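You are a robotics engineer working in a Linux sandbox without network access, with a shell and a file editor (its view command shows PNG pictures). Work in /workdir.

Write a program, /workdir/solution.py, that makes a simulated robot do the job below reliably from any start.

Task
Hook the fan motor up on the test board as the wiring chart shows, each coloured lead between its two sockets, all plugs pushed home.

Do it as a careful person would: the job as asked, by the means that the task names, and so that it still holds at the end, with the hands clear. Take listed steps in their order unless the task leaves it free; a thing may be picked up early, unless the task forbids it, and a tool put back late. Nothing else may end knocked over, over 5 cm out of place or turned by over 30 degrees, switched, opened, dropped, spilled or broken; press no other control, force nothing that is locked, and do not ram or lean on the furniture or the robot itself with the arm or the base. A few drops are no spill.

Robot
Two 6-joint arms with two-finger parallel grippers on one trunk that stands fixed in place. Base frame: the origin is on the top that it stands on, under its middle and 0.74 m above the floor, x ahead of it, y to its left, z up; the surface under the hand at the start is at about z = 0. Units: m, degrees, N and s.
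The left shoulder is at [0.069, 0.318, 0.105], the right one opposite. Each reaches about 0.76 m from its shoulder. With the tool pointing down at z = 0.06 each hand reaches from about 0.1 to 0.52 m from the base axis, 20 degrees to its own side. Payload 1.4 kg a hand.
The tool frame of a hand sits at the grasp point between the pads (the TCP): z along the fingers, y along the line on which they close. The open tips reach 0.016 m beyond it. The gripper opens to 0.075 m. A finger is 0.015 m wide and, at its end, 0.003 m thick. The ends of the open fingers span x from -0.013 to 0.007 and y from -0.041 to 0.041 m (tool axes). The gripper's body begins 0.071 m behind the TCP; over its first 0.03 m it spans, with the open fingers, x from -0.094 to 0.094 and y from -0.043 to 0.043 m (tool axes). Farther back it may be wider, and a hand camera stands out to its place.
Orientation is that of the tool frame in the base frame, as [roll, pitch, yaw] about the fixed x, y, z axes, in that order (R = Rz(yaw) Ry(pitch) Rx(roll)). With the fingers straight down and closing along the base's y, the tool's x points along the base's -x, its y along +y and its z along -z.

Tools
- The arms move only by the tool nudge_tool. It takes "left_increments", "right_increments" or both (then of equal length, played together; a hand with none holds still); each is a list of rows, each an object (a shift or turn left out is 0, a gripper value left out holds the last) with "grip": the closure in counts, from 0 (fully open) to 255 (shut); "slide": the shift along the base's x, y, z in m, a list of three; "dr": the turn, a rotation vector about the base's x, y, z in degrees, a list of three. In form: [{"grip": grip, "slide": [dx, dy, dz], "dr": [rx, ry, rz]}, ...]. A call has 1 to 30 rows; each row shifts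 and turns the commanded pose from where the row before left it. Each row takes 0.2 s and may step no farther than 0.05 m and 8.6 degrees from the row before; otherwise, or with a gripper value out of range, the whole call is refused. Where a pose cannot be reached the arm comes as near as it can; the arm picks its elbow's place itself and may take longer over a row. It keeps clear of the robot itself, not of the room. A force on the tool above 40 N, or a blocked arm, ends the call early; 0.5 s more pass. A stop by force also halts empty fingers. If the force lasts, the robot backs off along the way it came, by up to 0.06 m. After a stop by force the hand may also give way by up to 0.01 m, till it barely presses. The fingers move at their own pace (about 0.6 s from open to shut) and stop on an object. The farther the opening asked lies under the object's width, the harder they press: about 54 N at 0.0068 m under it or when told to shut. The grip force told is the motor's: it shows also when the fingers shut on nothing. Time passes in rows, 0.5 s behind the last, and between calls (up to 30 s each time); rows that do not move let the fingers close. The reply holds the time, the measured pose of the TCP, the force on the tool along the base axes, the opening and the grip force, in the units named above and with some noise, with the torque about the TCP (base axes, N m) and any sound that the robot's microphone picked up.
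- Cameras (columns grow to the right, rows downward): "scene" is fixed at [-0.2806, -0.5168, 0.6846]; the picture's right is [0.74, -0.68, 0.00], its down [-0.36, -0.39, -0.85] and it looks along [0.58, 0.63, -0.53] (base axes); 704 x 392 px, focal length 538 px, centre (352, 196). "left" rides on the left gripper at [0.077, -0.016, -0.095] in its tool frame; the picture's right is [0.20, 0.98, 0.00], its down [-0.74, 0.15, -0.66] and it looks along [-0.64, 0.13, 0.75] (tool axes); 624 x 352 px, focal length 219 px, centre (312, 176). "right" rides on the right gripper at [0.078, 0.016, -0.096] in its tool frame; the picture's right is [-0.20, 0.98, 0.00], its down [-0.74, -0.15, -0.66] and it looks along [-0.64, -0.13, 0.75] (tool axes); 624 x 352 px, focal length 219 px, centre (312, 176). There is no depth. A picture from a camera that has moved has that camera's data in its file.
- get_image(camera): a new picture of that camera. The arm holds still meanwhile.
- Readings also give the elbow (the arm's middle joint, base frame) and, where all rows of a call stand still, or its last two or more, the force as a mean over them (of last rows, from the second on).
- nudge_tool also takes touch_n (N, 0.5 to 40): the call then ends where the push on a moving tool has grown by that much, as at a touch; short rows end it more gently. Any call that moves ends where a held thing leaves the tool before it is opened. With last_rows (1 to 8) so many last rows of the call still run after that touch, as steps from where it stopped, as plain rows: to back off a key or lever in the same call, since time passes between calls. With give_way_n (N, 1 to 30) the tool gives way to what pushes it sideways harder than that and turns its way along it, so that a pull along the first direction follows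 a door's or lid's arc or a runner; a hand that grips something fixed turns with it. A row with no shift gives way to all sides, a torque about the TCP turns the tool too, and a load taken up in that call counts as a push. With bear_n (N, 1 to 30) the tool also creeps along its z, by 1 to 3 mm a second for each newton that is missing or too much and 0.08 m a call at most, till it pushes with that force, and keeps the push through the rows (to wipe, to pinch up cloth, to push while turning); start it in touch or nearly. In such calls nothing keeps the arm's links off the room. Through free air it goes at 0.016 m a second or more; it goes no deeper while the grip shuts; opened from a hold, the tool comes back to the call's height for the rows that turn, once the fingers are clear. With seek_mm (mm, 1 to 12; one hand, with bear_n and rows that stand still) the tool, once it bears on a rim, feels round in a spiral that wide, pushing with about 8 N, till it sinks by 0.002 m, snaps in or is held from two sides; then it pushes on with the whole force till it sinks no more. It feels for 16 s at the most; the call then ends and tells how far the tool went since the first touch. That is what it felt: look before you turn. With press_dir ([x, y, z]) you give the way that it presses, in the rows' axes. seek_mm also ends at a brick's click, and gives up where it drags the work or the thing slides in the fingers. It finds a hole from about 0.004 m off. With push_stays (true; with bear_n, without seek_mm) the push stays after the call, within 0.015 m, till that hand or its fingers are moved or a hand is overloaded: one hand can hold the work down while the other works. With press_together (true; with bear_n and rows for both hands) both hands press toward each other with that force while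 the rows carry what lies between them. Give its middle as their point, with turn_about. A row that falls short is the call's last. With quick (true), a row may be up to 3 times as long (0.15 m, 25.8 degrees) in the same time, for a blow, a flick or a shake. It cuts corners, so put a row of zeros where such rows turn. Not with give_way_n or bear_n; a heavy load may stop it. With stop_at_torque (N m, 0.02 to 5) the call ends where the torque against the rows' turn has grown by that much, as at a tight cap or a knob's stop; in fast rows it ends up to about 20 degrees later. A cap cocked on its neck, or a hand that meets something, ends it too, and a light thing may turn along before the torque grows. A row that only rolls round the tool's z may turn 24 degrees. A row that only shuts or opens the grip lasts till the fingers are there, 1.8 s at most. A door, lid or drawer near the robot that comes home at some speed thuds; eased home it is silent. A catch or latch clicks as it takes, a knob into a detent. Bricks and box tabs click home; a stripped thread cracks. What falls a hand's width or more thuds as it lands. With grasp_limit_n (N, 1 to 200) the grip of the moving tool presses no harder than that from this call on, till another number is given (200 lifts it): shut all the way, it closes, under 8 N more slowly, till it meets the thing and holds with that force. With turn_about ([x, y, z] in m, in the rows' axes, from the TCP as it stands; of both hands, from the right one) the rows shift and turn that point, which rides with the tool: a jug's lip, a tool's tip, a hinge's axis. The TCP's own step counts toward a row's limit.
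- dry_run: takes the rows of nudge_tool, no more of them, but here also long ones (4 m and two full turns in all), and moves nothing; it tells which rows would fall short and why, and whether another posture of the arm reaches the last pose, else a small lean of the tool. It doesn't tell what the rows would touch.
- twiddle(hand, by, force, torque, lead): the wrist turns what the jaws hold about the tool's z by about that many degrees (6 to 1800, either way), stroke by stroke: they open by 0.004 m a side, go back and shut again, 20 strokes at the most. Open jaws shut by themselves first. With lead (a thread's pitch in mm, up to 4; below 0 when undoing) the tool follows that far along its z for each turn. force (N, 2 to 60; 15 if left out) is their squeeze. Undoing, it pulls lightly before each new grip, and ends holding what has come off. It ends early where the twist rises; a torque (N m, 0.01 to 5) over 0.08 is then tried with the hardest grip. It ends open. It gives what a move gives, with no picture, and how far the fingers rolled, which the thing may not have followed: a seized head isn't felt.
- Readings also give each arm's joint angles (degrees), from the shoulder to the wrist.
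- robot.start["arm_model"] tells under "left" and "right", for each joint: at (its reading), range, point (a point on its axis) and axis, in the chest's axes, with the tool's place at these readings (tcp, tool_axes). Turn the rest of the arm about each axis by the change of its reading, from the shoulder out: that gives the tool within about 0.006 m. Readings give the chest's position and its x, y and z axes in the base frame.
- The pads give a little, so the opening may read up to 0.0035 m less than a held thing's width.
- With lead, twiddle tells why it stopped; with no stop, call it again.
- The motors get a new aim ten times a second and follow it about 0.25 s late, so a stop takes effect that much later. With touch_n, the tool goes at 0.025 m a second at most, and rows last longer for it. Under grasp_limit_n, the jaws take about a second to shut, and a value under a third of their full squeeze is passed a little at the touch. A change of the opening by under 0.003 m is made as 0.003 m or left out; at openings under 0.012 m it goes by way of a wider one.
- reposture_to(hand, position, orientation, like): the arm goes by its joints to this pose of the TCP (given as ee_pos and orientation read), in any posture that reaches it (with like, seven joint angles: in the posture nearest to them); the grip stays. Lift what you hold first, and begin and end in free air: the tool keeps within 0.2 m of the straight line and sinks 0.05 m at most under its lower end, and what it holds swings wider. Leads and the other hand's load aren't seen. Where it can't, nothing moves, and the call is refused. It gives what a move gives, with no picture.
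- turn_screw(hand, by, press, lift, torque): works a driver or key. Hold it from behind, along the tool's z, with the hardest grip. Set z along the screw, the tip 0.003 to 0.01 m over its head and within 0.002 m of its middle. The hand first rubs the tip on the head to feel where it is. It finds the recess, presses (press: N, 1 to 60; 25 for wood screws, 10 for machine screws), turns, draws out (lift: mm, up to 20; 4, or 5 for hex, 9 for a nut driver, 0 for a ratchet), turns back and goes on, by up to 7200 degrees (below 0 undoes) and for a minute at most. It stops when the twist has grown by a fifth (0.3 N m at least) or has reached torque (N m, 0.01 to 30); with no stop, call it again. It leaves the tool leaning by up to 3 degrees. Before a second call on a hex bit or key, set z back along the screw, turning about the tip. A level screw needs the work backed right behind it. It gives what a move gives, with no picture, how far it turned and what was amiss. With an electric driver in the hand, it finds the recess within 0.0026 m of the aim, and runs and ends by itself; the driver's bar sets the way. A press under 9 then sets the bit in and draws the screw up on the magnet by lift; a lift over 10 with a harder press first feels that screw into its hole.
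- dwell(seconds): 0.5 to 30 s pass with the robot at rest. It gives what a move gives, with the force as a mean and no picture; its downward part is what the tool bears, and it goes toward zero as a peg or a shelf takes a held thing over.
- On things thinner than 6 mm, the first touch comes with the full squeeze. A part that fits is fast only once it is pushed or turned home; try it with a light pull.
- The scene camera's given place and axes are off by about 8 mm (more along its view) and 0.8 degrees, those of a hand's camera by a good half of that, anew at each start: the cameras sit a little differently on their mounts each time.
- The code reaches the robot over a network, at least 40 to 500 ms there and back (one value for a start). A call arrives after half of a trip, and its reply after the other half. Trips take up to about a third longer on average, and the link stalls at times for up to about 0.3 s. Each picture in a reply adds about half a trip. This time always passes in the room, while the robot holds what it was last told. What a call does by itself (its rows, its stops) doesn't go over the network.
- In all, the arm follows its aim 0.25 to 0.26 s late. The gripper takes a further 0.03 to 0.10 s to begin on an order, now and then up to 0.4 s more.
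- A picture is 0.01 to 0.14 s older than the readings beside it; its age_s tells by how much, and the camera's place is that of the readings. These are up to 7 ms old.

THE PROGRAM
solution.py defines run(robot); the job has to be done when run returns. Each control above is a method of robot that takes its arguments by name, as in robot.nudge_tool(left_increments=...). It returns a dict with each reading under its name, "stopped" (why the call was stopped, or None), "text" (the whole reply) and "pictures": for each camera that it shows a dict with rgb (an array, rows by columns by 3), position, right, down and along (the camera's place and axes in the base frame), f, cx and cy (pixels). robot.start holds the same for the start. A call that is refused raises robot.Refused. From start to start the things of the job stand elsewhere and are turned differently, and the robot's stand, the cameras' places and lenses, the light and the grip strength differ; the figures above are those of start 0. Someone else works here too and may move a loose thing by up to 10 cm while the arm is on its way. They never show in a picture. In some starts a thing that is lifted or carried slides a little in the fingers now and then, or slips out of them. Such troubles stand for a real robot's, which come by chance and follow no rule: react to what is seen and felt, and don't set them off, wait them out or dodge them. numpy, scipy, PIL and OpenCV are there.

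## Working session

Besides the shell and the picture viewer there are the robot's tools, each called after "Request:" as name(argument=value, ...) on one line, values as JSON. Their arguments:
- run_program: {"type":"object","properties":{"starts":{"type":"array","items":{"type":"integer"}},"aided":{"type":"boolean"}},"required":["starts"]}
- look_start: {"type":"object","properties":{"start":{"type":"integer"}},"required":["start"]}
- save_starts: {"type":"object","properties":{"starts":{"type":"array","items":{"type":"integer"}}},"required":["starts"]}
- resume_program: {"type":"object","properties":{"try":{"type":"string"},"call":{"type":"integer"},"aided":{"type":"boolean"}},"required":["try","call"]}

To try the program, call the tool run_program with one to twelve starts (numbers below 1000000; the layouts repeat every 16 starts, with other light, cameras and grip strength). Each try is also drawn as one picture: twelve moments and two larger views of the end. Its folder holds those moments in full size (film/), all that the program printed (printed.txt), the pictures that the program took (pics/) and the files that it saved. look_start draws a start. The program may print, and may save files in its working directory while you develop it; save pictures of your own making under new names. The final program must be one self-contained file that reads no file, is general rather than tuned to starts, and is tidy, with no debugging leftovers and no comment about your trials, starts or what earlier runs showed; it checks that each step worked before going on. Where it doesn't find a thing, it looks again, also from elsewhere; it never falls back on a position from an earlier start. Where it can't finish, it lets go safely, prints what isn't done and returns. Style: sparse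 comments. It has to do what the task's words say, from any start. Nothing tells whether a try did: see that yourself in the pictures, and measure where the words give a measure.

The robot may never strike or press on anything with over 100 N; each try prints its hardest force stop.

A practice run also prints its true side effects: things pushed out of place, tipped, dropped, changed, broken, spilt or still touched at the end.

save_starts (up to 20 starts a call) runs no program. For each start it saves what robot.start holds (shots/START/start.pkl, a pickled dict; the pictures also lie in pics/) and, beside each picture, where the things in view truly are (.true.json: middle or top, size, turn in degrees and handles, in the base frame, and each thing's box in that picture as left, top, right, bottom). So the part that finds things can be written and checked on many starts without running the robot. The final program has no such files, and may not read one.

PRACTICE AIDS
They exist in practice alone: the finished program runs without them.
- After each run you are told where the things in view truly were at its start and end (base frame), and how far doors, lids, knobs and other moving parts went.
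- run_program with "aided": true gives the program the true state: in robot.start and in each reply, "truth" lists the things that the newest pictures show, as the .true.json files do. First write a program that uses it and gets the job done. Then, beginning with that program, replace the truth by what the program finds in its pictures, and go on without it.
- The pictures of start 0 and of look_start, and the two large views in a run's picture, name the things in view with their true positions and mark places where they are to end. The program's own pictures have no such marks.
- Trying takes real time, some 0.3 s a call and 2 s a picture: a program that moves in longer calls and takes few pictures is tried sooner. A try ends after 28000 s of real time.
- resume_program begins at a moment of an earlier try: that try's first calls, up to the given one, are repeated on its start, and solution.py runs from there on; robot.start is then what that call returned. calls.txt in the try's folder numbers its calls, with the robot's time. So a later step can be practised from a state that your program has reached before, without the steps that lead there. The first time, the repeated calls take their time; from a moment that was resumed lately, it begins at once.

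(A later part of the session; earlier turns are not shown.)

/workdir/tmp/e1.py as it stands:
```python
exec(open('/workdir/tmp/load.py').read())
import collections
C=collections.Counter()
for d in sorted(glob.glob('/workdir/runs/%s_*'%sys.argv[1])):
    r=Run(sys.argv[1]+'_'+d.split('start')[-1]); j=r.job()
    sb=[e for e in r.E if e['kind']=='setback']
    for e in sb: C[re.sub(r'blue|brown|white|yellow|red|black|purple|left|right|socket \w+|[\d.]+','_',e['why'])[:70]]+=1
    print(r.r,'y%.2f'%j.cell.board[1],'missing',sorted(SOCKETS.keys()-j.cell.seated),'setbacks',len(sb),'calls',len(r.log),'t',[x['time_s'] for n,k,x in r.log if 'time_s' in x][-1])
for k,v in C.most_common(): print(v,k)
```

```bash
cd /workdir; ls; ls keep | tail -30; df -h . | tail -1
```

```text
__pycache__
dev.py
exp
keep
lst.py
mg.py
mk.sh
mont.py
old
pics
runs
sh.py
shots
sim.py
solution.py
src
start0
tmp
030_139_0.pkl
030_139_1.pkl
030_139_2.pkl
030_140_0.pkl
030_140_1.pkl
030_141_0.pkl
030_141_1.pkl
030_142_0.pkl
030_142_1.pkl
030_143_0.pkl
030_143_1.pkl
030_144_0.pkl
030_144_1.pkl
030_145_0.pkl
030_145_1.pkl
030_145_2.pkl
030_146_0.pkl
030_146_1.pkl
030_147_0.pkl
030_147_1.pkl
030_148_0.pkl
030_148_1.pkl
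loose030.pkl
maps.pkl
patch0.pkl
patch1.pkl
patch2.pkl
patch3.pkl
patch4.pkl
set030.pkl
/dev/vda        252G  3.9G   78G   5% /
```

```bash
cd /workdir && export OMP_NUM_THREADS=1 && python3 tmp/e1.py 030 | head -50; cat sim.py | head -80; cat dev.py; ls runs | tail -14
```

```text
030_137 y0.22 missing [] setbacks 0 calls 590 t 1350.6
030_138 y0.02 missing [] setbacks 1 calls 756 t 1597.8
030_139 y0.03 missing [] setbacks 7 calls 845 t 1848.0
030_140 y0.22 missing [] setbacks 9 calls 860 t 2119.4
030_141 y0.23 missing [] setbacks 8 calls 879 t 1967.7
030_142 y-0.07 missing ['A', 'AUX', 'B', 'RUN'] setbacks 4 calls 579 t 1339.1
030_143 y0.22 missing [] setbacks 5 calls 784 t 1818.8
030_144 y0.23 missing [] setbacks 4 calls 666 t 1650.8
030_145 y0.18 missing ['A', 'HI', 'RUN'] setbacks 31 calls 1394 t 3292.5
030_146 y0.23 missing [] setbacks 0 calls 674 t 1559.8
030_147 y-0.18 missing [] setbacks 0 calls 611 t 1439.5
030_148 y-0.08 missing [] setbacks 1 calls 649 t 1430.8
13 the plug did not come up_ in the fingers
13 the _ arm stopped: out of reach
9 the _ arm stopped: stopped in row _ (_ hand): the held thing _ the too
8 the fingers did not shut on a plug
7 something holds the _ hand back
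4 the _ plug did not get into _
4 no way to take the _ plug
3 no loose _ plug in sight
3 _ is out of reach
2 the _ arm stopped: stopped in row _ (_ hand): the force on the tool pa
2 _ is at the edge of the arm's reach
1 the _ plug is not where it was
1 the plug slipped out of the fingers
# kinematic stand-in for the robot (dev only)
import copy
class Sim:
    Refused=type('Refused',(Exception,),{})
    def __init__(s,start):
        s.start=pickle.load(open(f'/workdir/shots/{start}/start.pkl','rb')); s.t=0; s.n=0
        s.pose={k:(np.array(s.start[k+'_ee_pos']),Rotation.from_euler('xyz',s.start[k+'_orientation'],degrees=True).as_matrix()) for k in('left','right')}
        s.pose0=dict(s.pose); s.op={'left':.075,'right':.075}; s.trace=[]
    def nudge_tool(s,**kw):
        for k in s.pose:
            rows=kw.get(k+'_increments',[]); assert len(rows)<=30
            for r in rows:
                p,R=s.pose[k]; assert np.linalg.norm(r.get('slide',[0]))<=.05 and np.linalg.norm(r.get('dr',[0]))<=8.6
                s.pose[k]=p+r.get('slide',0),rot(np.radians(r.get('dr',[0,0,0])))@R; s.t+=.2; s.trace.append((k,*s.pose[k]))
                if 'grip' in r: s.op[k]=max(.012,.075*(1-r['grip']/255))
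        s.t+=.8; s.n+=1; out={k:v for k,v in s.start.items() if k not in('pictures','arm_model')}; out['time_s']=round(s.t,1); out['text']=''; out['stopped']=None
        for k,(p,R) in s.pose.items(): out[k+'_ee_pos']=p; out[k+'_orientation']=Rotation.from_matrix(R).as_euler('xyz',degrees=True); out[k+'_opening']=s.op[k]
        return out
    def get_image(s,camera):
        s.t+=.3; pic=dict(s.start['pictures'][camera])
        if camera!='scene':
            (p0,R0),(p,R)=s.pose0[camera],s.pose[camera]; M=R@R0.T
            pic['position']=p+M@(np.array(pic['position'])-p0)
            for k in('right','down','along'): pic[k]=M@np.array(pic[k])
        return {'pictures':{camera:pic}}
import pickle, json, glob, os, sys
exec(open('/workdir/src/kin.py').read())
np.set_printoptions(precision=4,suppress=True,linewidth=160)
def loadpic(f):
    f=f[:-4] if f.endswith('.png') else f
    d=json.load(open(f+'.json')); d={k:(np.array(v) if isinstance(v,list) else v) for k,v in d.items()}
    d['rgb']=cv2.imread(f+'.png')[...,::-1].copy(); return d
def proj(p,X):
    d=np.asarray(X)-p['position']; z=d@p['along']
    return np.stack([p['cx']+p['f']*(d@p['right'])/z,p['cy']+p['f']*(d@p['down'])/z],-1)
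def rect(p,z,x0,x1,y0,y1,res):
    xs=np.arange(x1,x0,-res); ys=np.arange(y1,y0,-res)
    X=np.stack(np.broadcast_arrays(xs[:,None],ys[None,:],z),-1)
    uv=(proj(p,X)-0.5).astype(np.float32)
    uv[(X-p['position'])@p['along']<0.01]=-10
    return cv2.remap(p['rgb'],uv[...,0],uv[...,1],cv2.INTER_CUBIC)
def save(f,im): cv2.imwrite(f,np.ascontiguousarray(im[...,::-1]))
def grid(ims,cols):
    ims=list(ims)
    while len(ims)%cols: ims.append(ims[0]*0)
    return np.vstack([np.hstack(ims[i:i+cols]) for i in range(0,len(ims),cols)])
def loadsrc(*names):
    for n in names: exec(open(f'/workdir/src/{n}.py').read(),globals())
class Fake:
    Refused=Exception
    def __init__(s,log): s.start=log[0][2]; s.log=log
def viewof(arm,pic):
    arm.robot=type('R',(),{'get_image':lambda s,camera:{'pictures':{camera:pic}}})()
    return arm.look()
029_start132
029_start136
030_start137
030_start138
030_start139
030_start140
030_start141
030_start142
030_start143
030_start144
030_start145
030_start146
030_start147
030_start148
```

```bash
cd /workdir && cat tmp/g7.py; cat tmp/ev.py; cat tmp/s.sh; cat sh.py; cat tmp/f4.py
```

```text
import sys,time; exec(open('/workdir/tmp/load.py').read()); import collections
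from multiprocessing import Pool
D=pickle.load(open('/workdir/keep/set030.pkl','rb')); R=functools.lru_cache(1)(Run)
def one(o):
    r=R(o['run'])
    if o['kind']=='opened': return [('o',o['run'][4:],o['name'],o['z'] or (-57 if o['snap'] and o['call']<min([x['call'] for x in r.E if x['kind']=='lift']+[1e9]) else -60),*Elevation(r.scene(o['call']),o['name']).lift())]
    S=[r.scene(k) for k in o['calls']]; out=[]; hs=np.arange(-1.5,13,.1); t0=time.process_time()
    for n in SOCKETS:
        L=[Elevation(s,n).lift() for s in S]; v=sum(w*np.exp(-((hs-1000*h)/1.2)**2) for h,w in L)
        out.append(('r',o['run'][4:],n,o['z'][n] or (-60 if n in o['lifted'] or o['run']=='030_145' and n in('A','HI','RUN') else -57),hs[v.argmax()]/1000,v.max()))
    return out+[('t',time.process_time()-t0)]
with Pool(2) as p: O=[x for o in p.map(one,D,10) for x in o]
print('cpu/8 views',np.mean([o[1] for o in O if o[0]=='t']))
for kind in 'or':
  for z in(57,-57,58,59,60,-60):
    G=[o for o in O if o[0]==kind and o[3]==z]; g=sorted((o for o in G if o[5]>.3),key=lambda o:o[4])
    print(kind,z,len(G),len(g),' '.join(f'{1000*o[4]:.1f}'+(kind=='r')*f'/{o[5]:.1f}({o[1]}{o[2]})' for o in (g[-8:] if abs(z)==57 else g)))
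import sys,glob,pickle,numpy as np
for d in sorted(glob.glob(f'/workdir/runs/{sys.argv[1]}*')):
    E=pickle.load(open(d+'/events.pkl','rb')); print('##',d.split('/')[-1]); line=''; bad=False; col=None
    def flush():
        if line and (bad or len(sys.argv)>2): print(line)
    for e in E:
        k=e['kind']
        if k=='connect': flush(); line=f"{e['call']} {e['colour'][:3]}"; bad=False; n=0
        elif k=='take': line+=' '+e['plug'].replace('yaw ','y').replace('pitch ','p').replace('  ',' ').replace('  ',' ').replace('[ ','[')
        elif k=='fetched': line+=f" {e['side'][0]}{np.degrees(e['angle']):.0f}>{e['name']}"
        elif k=='gauge': line+=f" g{np.degrees(e['angle']):.0f}"
        elif k=='land': n+=1
        elif k=='entered': line+=f" L{n-1}{'' if e['ok'] else 'x'}"; bad|=n>4; n=0
        elif k=='seated': line+=' OK' if e['snap'] else ' ok-nosnap'; bad|=not e['snap']
        elif k=='put_down': line+=' put'
        elif k=='setback': line+=f" !{e['call']} {e['why'].replace('the ','')[:60]}"; bad=True
        elif k=='note': line+=' '+e['text']
    flush()
# s.sh RUN from to
awk -v a=$2 -v b=$3 '/^#/{n=substr($1,2)+0} n>=a && n<=b' runs/$1/say.txt | sed -E 's/ +/ /g; s/\[ /[/g; s/ r\[[^]]*\]//; s/^(#[0-9]+) [0-9.]+ /\1 /' | cut -c1-${4:-150}
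# usage: sh.py run cols scale [crop x0,y0,x1,y1|-] calls... (run/call allowed) -> tmp/a.png
import sys, glob, cv2, numpy as np
exec(open('/workdir/tmp/pics.py').read())
a=sys.argv[1:]; run,cols,sc,crop=a[0],int(a[1]),float(a[2]),a[3]; ims=[]
for k in a[4:]:
    r,k=k.split('/') if '/' in k else (run,k)
    f=picfiles(r)[int(k)]; im=cv2.resize(cv2.imread(f),(624,352))
    if crop!='-':
        x0,y0,x1,y1=map(int,crop.split(','))
        if 'right' in f: x0,x1=624-x1,624-x0
        im=im[y0:y1,x0:x1]
    im=(255*(im/255)**0.8).astype(np.uint8)
    im=cv2.resize(im,None,fx=sc,fy=sc,interpolation=cv2.INTER_CUBIC if sc>1 else cv2.INTER_AREA).copy()
    cv2.putText(im,f'{r}/{k}',(4,14),0,0.45,(0,255,0),1); ims.append(im)
while len(ims)%cols: ims.append(ims[0]*0)
cv2.imwrite('/workdir/tmp/a.png',np.vstack([np.hstack(ims[i:i+cols]) for i in range(0,len(ims),cols)]))
import sys; exec(open('/workdir/tmp/load.py').read())
def states(r,a,b):
    cell=r.job().cell; M=true_map(r); Z={}
    for n,kw,x in r.log[a:b+1]:
        for t in x.get('truth',[]):
            if t['name'].endswith('plug'):
                c=M(t['centre']); nm=min(WIRING[t['name'].split()[0]],key=lambda n:norm(cell.socket(n)-c))
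                if norm((cell.socket(nm)-c)[:2])<.005: Z[nm]=round(t['centre'][2]*1000)
    return Z
if __name__=='__main__':
  for d in sorted(glob.glob(f'/workdir/runs/{sys.argv[1]}_start*')):
    r=Run(sys.argv[1]+'_'+d.split('start')[-1]); ev=[e for e in r.E if e['kind'] in('review','reviewed')]
    if not ev: continue
    Z=states(r,ev[0]['call'],ev[1]['call']); Z2=states(r,ev[2]['call'],10**6)
    print(r.r,len(Z),{n:z for n,z in Z.items() if z!=57},'unseen',[n for n in SOCKETS if n not in Z],'| lifted',{e['name']:Z2.get(e['name']) for e in r.E if e['kind']=='lift'},{n:z for n,z in Z2.items() if z!=57 and n not in [e['name'] for e in r.E if e['kind']=='lift']})
```

```bash
cd /workdir && export OMP_NUM_THREADS=1 && python3 tmp/ev.py 030 | cut -c1-260
```

```text
## 030_start137
## 030_start138
66 pur [32 -391 6] y-107 p-0 s0.93 r57>AUX g30 h-45/-154 L1 ok-nosnap pull h-30/-154 SWEEP L2 OK
430 blu [-126 124 6] y87 p0 s0.78 l63>N g30 lay[-50 375]120/2.7 h45/102 L1 ok-nosnap pull h30/102 SWEEP L12 OK
502 blu [-27 376 6] y113 p0 s0.89 l57>COM g30 h53/149 L1 ok-nosnap pull h-98/149 SWEEP L2 ok-nosnap pull h53/149 SWEEP L2 ok-nosnap pull h-105/149 SWEEP L2 ok-nosnap pull h-68/149 SWEEP L3 ok-nosnap pull h53/149 SWEEP L2 ok-nosnap pull !630 blue plug did not g
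## 030_start139
92 bla [104 245 7] y-81 p0 s0.67 l57>A g29 lay[-150 -150]-140/5.1 h-98/-167 L2 ok-nosnap pull h-128/-167 SWEEP L2 OK
270 yel [-188 148 7] y164 p0 s0.83 l57>MID g-6 !285 plug did not come upright in fingers put
444 blu !464 no way to take blue plug
464 blu !491 no loose blue plug in sight
491 blu [82 -134 18] y-44 p-0 s0.71 !527 fingers did not shut on a plug
541 blu [-220 -171 6] y-139 p0 s0.79 !548 left arm stopped: out of reach
548 blu [-178 -35 6] y115 p1 s0.79 l69>N !565 left arm stopped: stopped in row 11 (left hand): held thing 
570 blu [82 138 19] y155 p-2 s0.83 l81>N !599 left arm stopped: stopped in row 11 (left hand): held thing 
604 blu [26 286 6] y87 p1 s0.77 l75>N g17 lay[ 75 375]100/2.7 h53/72 L1 ok-nosnap pull h15/72 SWEEP L2 OK FREE h38/72 pull lay[ 25 375]120/2.4 h30/84 L1 OK
678 blu [40 343 6] y180 p1 s0.78 l69>COM g32 h-112/150 L1 ok-nosnap pull h45/150 SWEEP L5 ok-nosnap pull h53/150 SWEEP L7 OK h-90/-165 h-98/-165 h-68/-30 h68/27
## 030_start140
148 bla !159 no loose black plug in sight FREE h-112/173 pull lay[-125 -300]-160/3.7 h-75/-126 L2 ok-nosnap pull h-53/-126 SWEEP L2 OK
228 bla !231 no way to take black plug FREE h-120/168 pull lay[ -25 -325]-140/4.5 h-60/-98 L1 OK
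255 bla [-6 -326 7] y-169 p-1 s0.50 l63>RUN g20 h-82/-155 L6 OK
363 yel [188 -258 7] y86 p-1 s0.93 r-63>None put !372 right arm stopped: out of reach put !375 right arm stopped: out of reach put !378 right arm stopped: out of reach put !381 right arm stopped: out of reach put
457 yel [-167 -128 7] y-163 p0 s0.91 l75>MID !471 left arm stopped: stopped in row 11 (left hand): held thing 
476 yel [4 206 10] y-14 p-3 s0.82 !486 left arm stopped: stopped in row 1 (left hand): force on too
486 yel [0 207 14] y-17 p-0 s0.88 !498 fingers did not shut on a plug FREE h30/88 pull lay[-125 -125]-120/6.2 h-82/-141 L1 OK
719 blu [-177 335 6] y153 p0 s0.88 l57>COM g24 h75/148 L1 ok-nosnap pull h75/148 SWEEP L2 OK h-60/13 h45/88 h-53/13 h-82/-155
## 030_start141
80 pur [8 -332 7] y-75 p-1 s0.95 l-51>AUX g51 !98 plug did not come upright in fingers put
102 pur [-37 -356 7] y-33 p-0 s0.95 l-45>AUX g48 !120 plug did not come upright in fingers put
125 pur [-65 -340 7] y-28 p-0 s0.95 l-57>AUX g48 !143 plug did not come upright in fingers put FREE h-90/-104 !154 fingers did not shut on a plug
154 pur [-55 -338 7] y-47 p-1 s0.94 l-45>AUX g48 !172 plug did not come upright in fingers put
177 pur [-34 -358 7] y-31 p-1 s0.94 l-51>AUX g54 !196 plug did not come upright in fingers put FREE h-7/-108 pull lay[   0 -350]-120/4.6 h-7/-90 L1 OK
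535 bro [-22 307 7] y87 p-1 s0.95 l-63>L g55 !550 plug did not come upright in fingers put
555 bro [-52 318 6] y141 p-0 s0.89 l57>L g23 h-68/-90 L1 ok-nosnap pull h-30/-90 SWEEP L5 ok-nosnap pull h-82/-90 SWEEP L3 ok-nosnap pull h-53/-90 SWEEP L2 ok-nosnap pull h-30/-90 SWEEP L3 ok-nosnap pull h-90/-90 SWEEP L2 ok-nosnap pull !698 brown plug did not
## 030_start142
79 blu !88 right arm stopped: out of reach
88 blu [-201 235 6] y157 p0 s0.85 l57>COM g5 !109 socket COM is out of reach put
305 yel [-203 189 7] y144 p0 s0.78 r57>MID g-25 !321 plug did not come upright in fingers put
355 red [-29 310 6] y-65 p0 s0.93 l57>3 g13 NOLAY !369 socket 3 is out of reach put
405 red [-166 -88 6] y-165 p1 s0.91 r75>HI g15 h120/-166 L4 ok-nosnap pull h112/-166 SWEEP L8 ok-nosnap pull h90/-166 SWEEP L2 ok-nosnap pull h128/-166 SWEEP L2 ok-nosnap pull h75/-166 SWEEP L3 ok-nosnap pull h135/-166 SWEEP L2 OK
## 030_start143
36 pur [36 -307 7] y54 p-0 s0.94 l75>B g30 lay[-125 -325]-140/2.7 h-60/-126 L1 ok-nosnap pull h-98/-126 SWEEP L2 OK
249 yel [162 -302 7] y11 p0 s0.85 !261 fingers did not shut on a plug
261 yel [161 -308 7] y11 p1 s0.74 !274 fingers did not shut on a plug
274 yel [160 -312 7] y11 p1 s0.72 !290 fingers did not shut on a plug
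290 yel !313 yellow plug is not where it was
313 yel [162 -318 7] y10 p1 s0.70 !331 fingers did not shut on a plug
490 bro [19 271 6] y-94 p-0 s0.95 l75>IN g26 lay[-125  275]140/3.2 h60/119 L1 ok-nosnap pull h82/119 SWEEP L2 OK
573 blu [-126 -195 6] y70 p1 s0.86 l81>N g17 lay[-150  325]160/1.9 h68/131 L1 ok-nosnap pull h98/131 SWEEP L2 OK
622 blu [-146 334 6] y147 p-0 s0.90 l57>COM g30 h75/149 L2 ok-nosnap pull h75/149 SWEEP L12 OK h-53/14 h-53/14 h75/149 h-45/26
## 030_start144
36 pur [-18 -269 7] y89 p-1 s0.92 r-45>B g3 NOLAY !51 socket B is out of reach put
56 pur [47 -420 7] y-64 p-0 s0.90 r57>B g30 lay[   0 -350]-120/3.4 h-15/-90 L1 ok-nosnap pull h-15/-90 SWEEP L2 OK
281 yel [178 -269 8] y28 p-0 s0.74 l57>2 g-17 !301 plug did not come upright in fingers put
367 whi [207 258 7] y-78 p-0 s0.89 l69>1 g-13 !381 plug did not come upright in fingers put
444 bro [18 300 6] y-83 p-0 s0.85 l69>IN !452 left arm stopped: stopped in row 7 (left hand): held thing l
## 030_start145
36 pur [85 -310 7] y106 p0 s0.91 r57>B !54 right arm stopped: stopped in row 7 (right hand): held thing
177 bla !181 no way to take black plug FREE h-60/-125 pull !195 something holds left hand back put !198 left arm stopped: stopped in row 8 (left hand): force on too UNTANGLE !199 left arm stopped: out of reach
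199 bla [-116 -269 7] y-168 p-0 s0.53 l57>A g28 lay[  50 -300]-140/4.0 h-45/-75 L5 ok-nosnap pull !253 plug slipped out of fingers
256 bla [40 -306 7] y-173 p-0 s0.60 r63>A !268 right arm stopped: stopped in row 11 (right hand): held thin
273 bla [92 -167 18] y136 p-0 s0.74 r57>A g32 lay[  50 -325]-100/3.8 h-15/-77 L4 ok-nosnap pull h-22/-77 SWEEP L13x !342 black plug did not get into socket A put
418 red [-171 -23 7] y-156 p0 s0.92 !426 left arm stopped: out of reach
426 red [-172 -23 7] y-154 p-0 s0.92 !441 left arm stopped: out of reach
441 red !448 left arm stopped: out of reach FREE h-112/170 pull lay[-100 -275]-140/5.8 h-82/-115 L1 OK
475 red !480 no way to take red plug FREE h7/-99 pull lay[  50 -250]-100/7.9 h0/-76 L7 OK
518 red [-4 -215 7] y-41 p-0 s0.85 r-87>None put !539 something holds right hand back put !544 something holds right hand back UNTANGLE
550 red [-102 -215 6] y142 p0 s0.89 l69>HI g23 h-105/-166 L1 ok-nosnap pull h-90/-166 SWEEP L13x !623 red plug did not get into socket HI put FREE h135/-112 pull lay[  50 -250]-100/7.9 h0/-76 L2 OK
655 red [37 -219 6] y2 p1 s0.82 l75>HI g-25 !673 plug did not come upright in fingers put
678 yel [139 -287 7] y129 p-0 s0.83 r57>2 !686 right arm stopped: stopped in row 6 (right hand): held thing
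722 yel !737 no loose yellow plug in sight FREE h-82/-157 pull lay[ 100 -275]-80/7.2 h-60/-69 L1 OK
762 yel [126 -211 11] y-48 p-1 s0.88 !772 fingers did not shut on a plug
1043 bla !1060 left arm stopped: out of reach
1060 bla !1071 left arm stopped: out of reach
1071 bla !1085 left arm stopped: out of reach FREE h98/150 pull lay[  50 -350]-80/3.4 h-22/-78 L1 OK
1115 bla [70 -295 6] y-29 p-0 s0.59 r57>RUN g28 h105/-154 L1 ok-nosnap pull h105/-154 SWEEP L4 ok-nosnap pull h82/-154 SWEEP L2 ok-nosnap pull h112/-154 SWEEP L3 !1200 socket RUN is at edge of arm's reach pull h0/-154 SWEEP !1213 socket RUN is at edge of arm's
1217 bla [-64 -298 6] y164 p0 s0.67 r51>RUN g-11 !1233 plug did not come upright in fingers put
1237 bla [41 -297 7] y129 p-0 s0.68 r57>RUN g23 h90/-154 L1 ok-nosnap pull !1271 right arm stopped: stopped in row 6 (right hand): held thing FREE h45/32 pull !1293 something holds left hand back put !1297 something holds left hand back UNTANGLE
1301 bla [-7 200 3] y-179 p0 s0.80 l81>A g42 !1334 plug did not come upright in fingers put !1336 something holds left hand back put !1340 something holds left hand back UNTANGLE
## 030_start146
202 red [-23 -278 6] y-123 p1 s0.89 l75>HI g28 h-90/-165 L1 ok-nosnap pull h-98/-165 SWEEP L3 ok-nosnap pull h-68/-165 SWEEP L2 OK
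316 yel [-18 -257 7] y-52 p-1 s0.86 l-45>MID g4 h68/-165 L2 ok-nosnap pull h38/-165 SWEEP L5 ok-nosnap pull h90/-165 SWEEP L2 ok-nosnap pull h15/-165 SWEEP L2 OK
## 030_start147
439 pur [-13 -259 7] y84 p0 s0.93 r57>B g17 lay[-125 -325]-160/1.6 h-60/-127 L1 ok-nosnap pull h-90/-127 SWEEP L2 OK
## 030_start148
180 whi [-156 -66 7] y176 p-0 s0.90 r75>LOW g33 h98/-167 L1 ok-nosnap pull h98/-167 SWEEP L2 OK
360 bla [-195 -49 7] y-155 p0 s0.62 r57>A !380 right arm stopped: stopped in row 11 (right hand): held thin
437 bla [5 -357 6] y-131 p-0 s0.77 r51>RUN g23 h120/-155 L1 ok-nosnap pull h-60/-155 SWEEP L6 OK
```

```bash
cd /workdir && ls runs/030_start145 | head -20; ls runs/030_start145/film 2>/dev/null | head -20; ls runs/*.png 2>/dev/null | tail -3
```

```text
c1015.pkl
c1043.pkl
c1060.pkl
c1071.pkl
c1085.pkl
c1115.pkl
c1217.pkl
c1237.pkl
c126.pkl
c1276.pkl
c1301.pkl
c1368.pkl
c1393.pkl
c157.pkl
c177.pkl
c181.pkl
c199.pkl
c256.pkl
c273.pkl
c347.pkl
00_0s.png
01_87s.png
02_146s.png
03_299s.png
04_602s.png
05_831s.png
06_1143s.png
07_1411s.png
08_1932s.png
09_2646s.png
10_2935s.png
11_3293s.png
```

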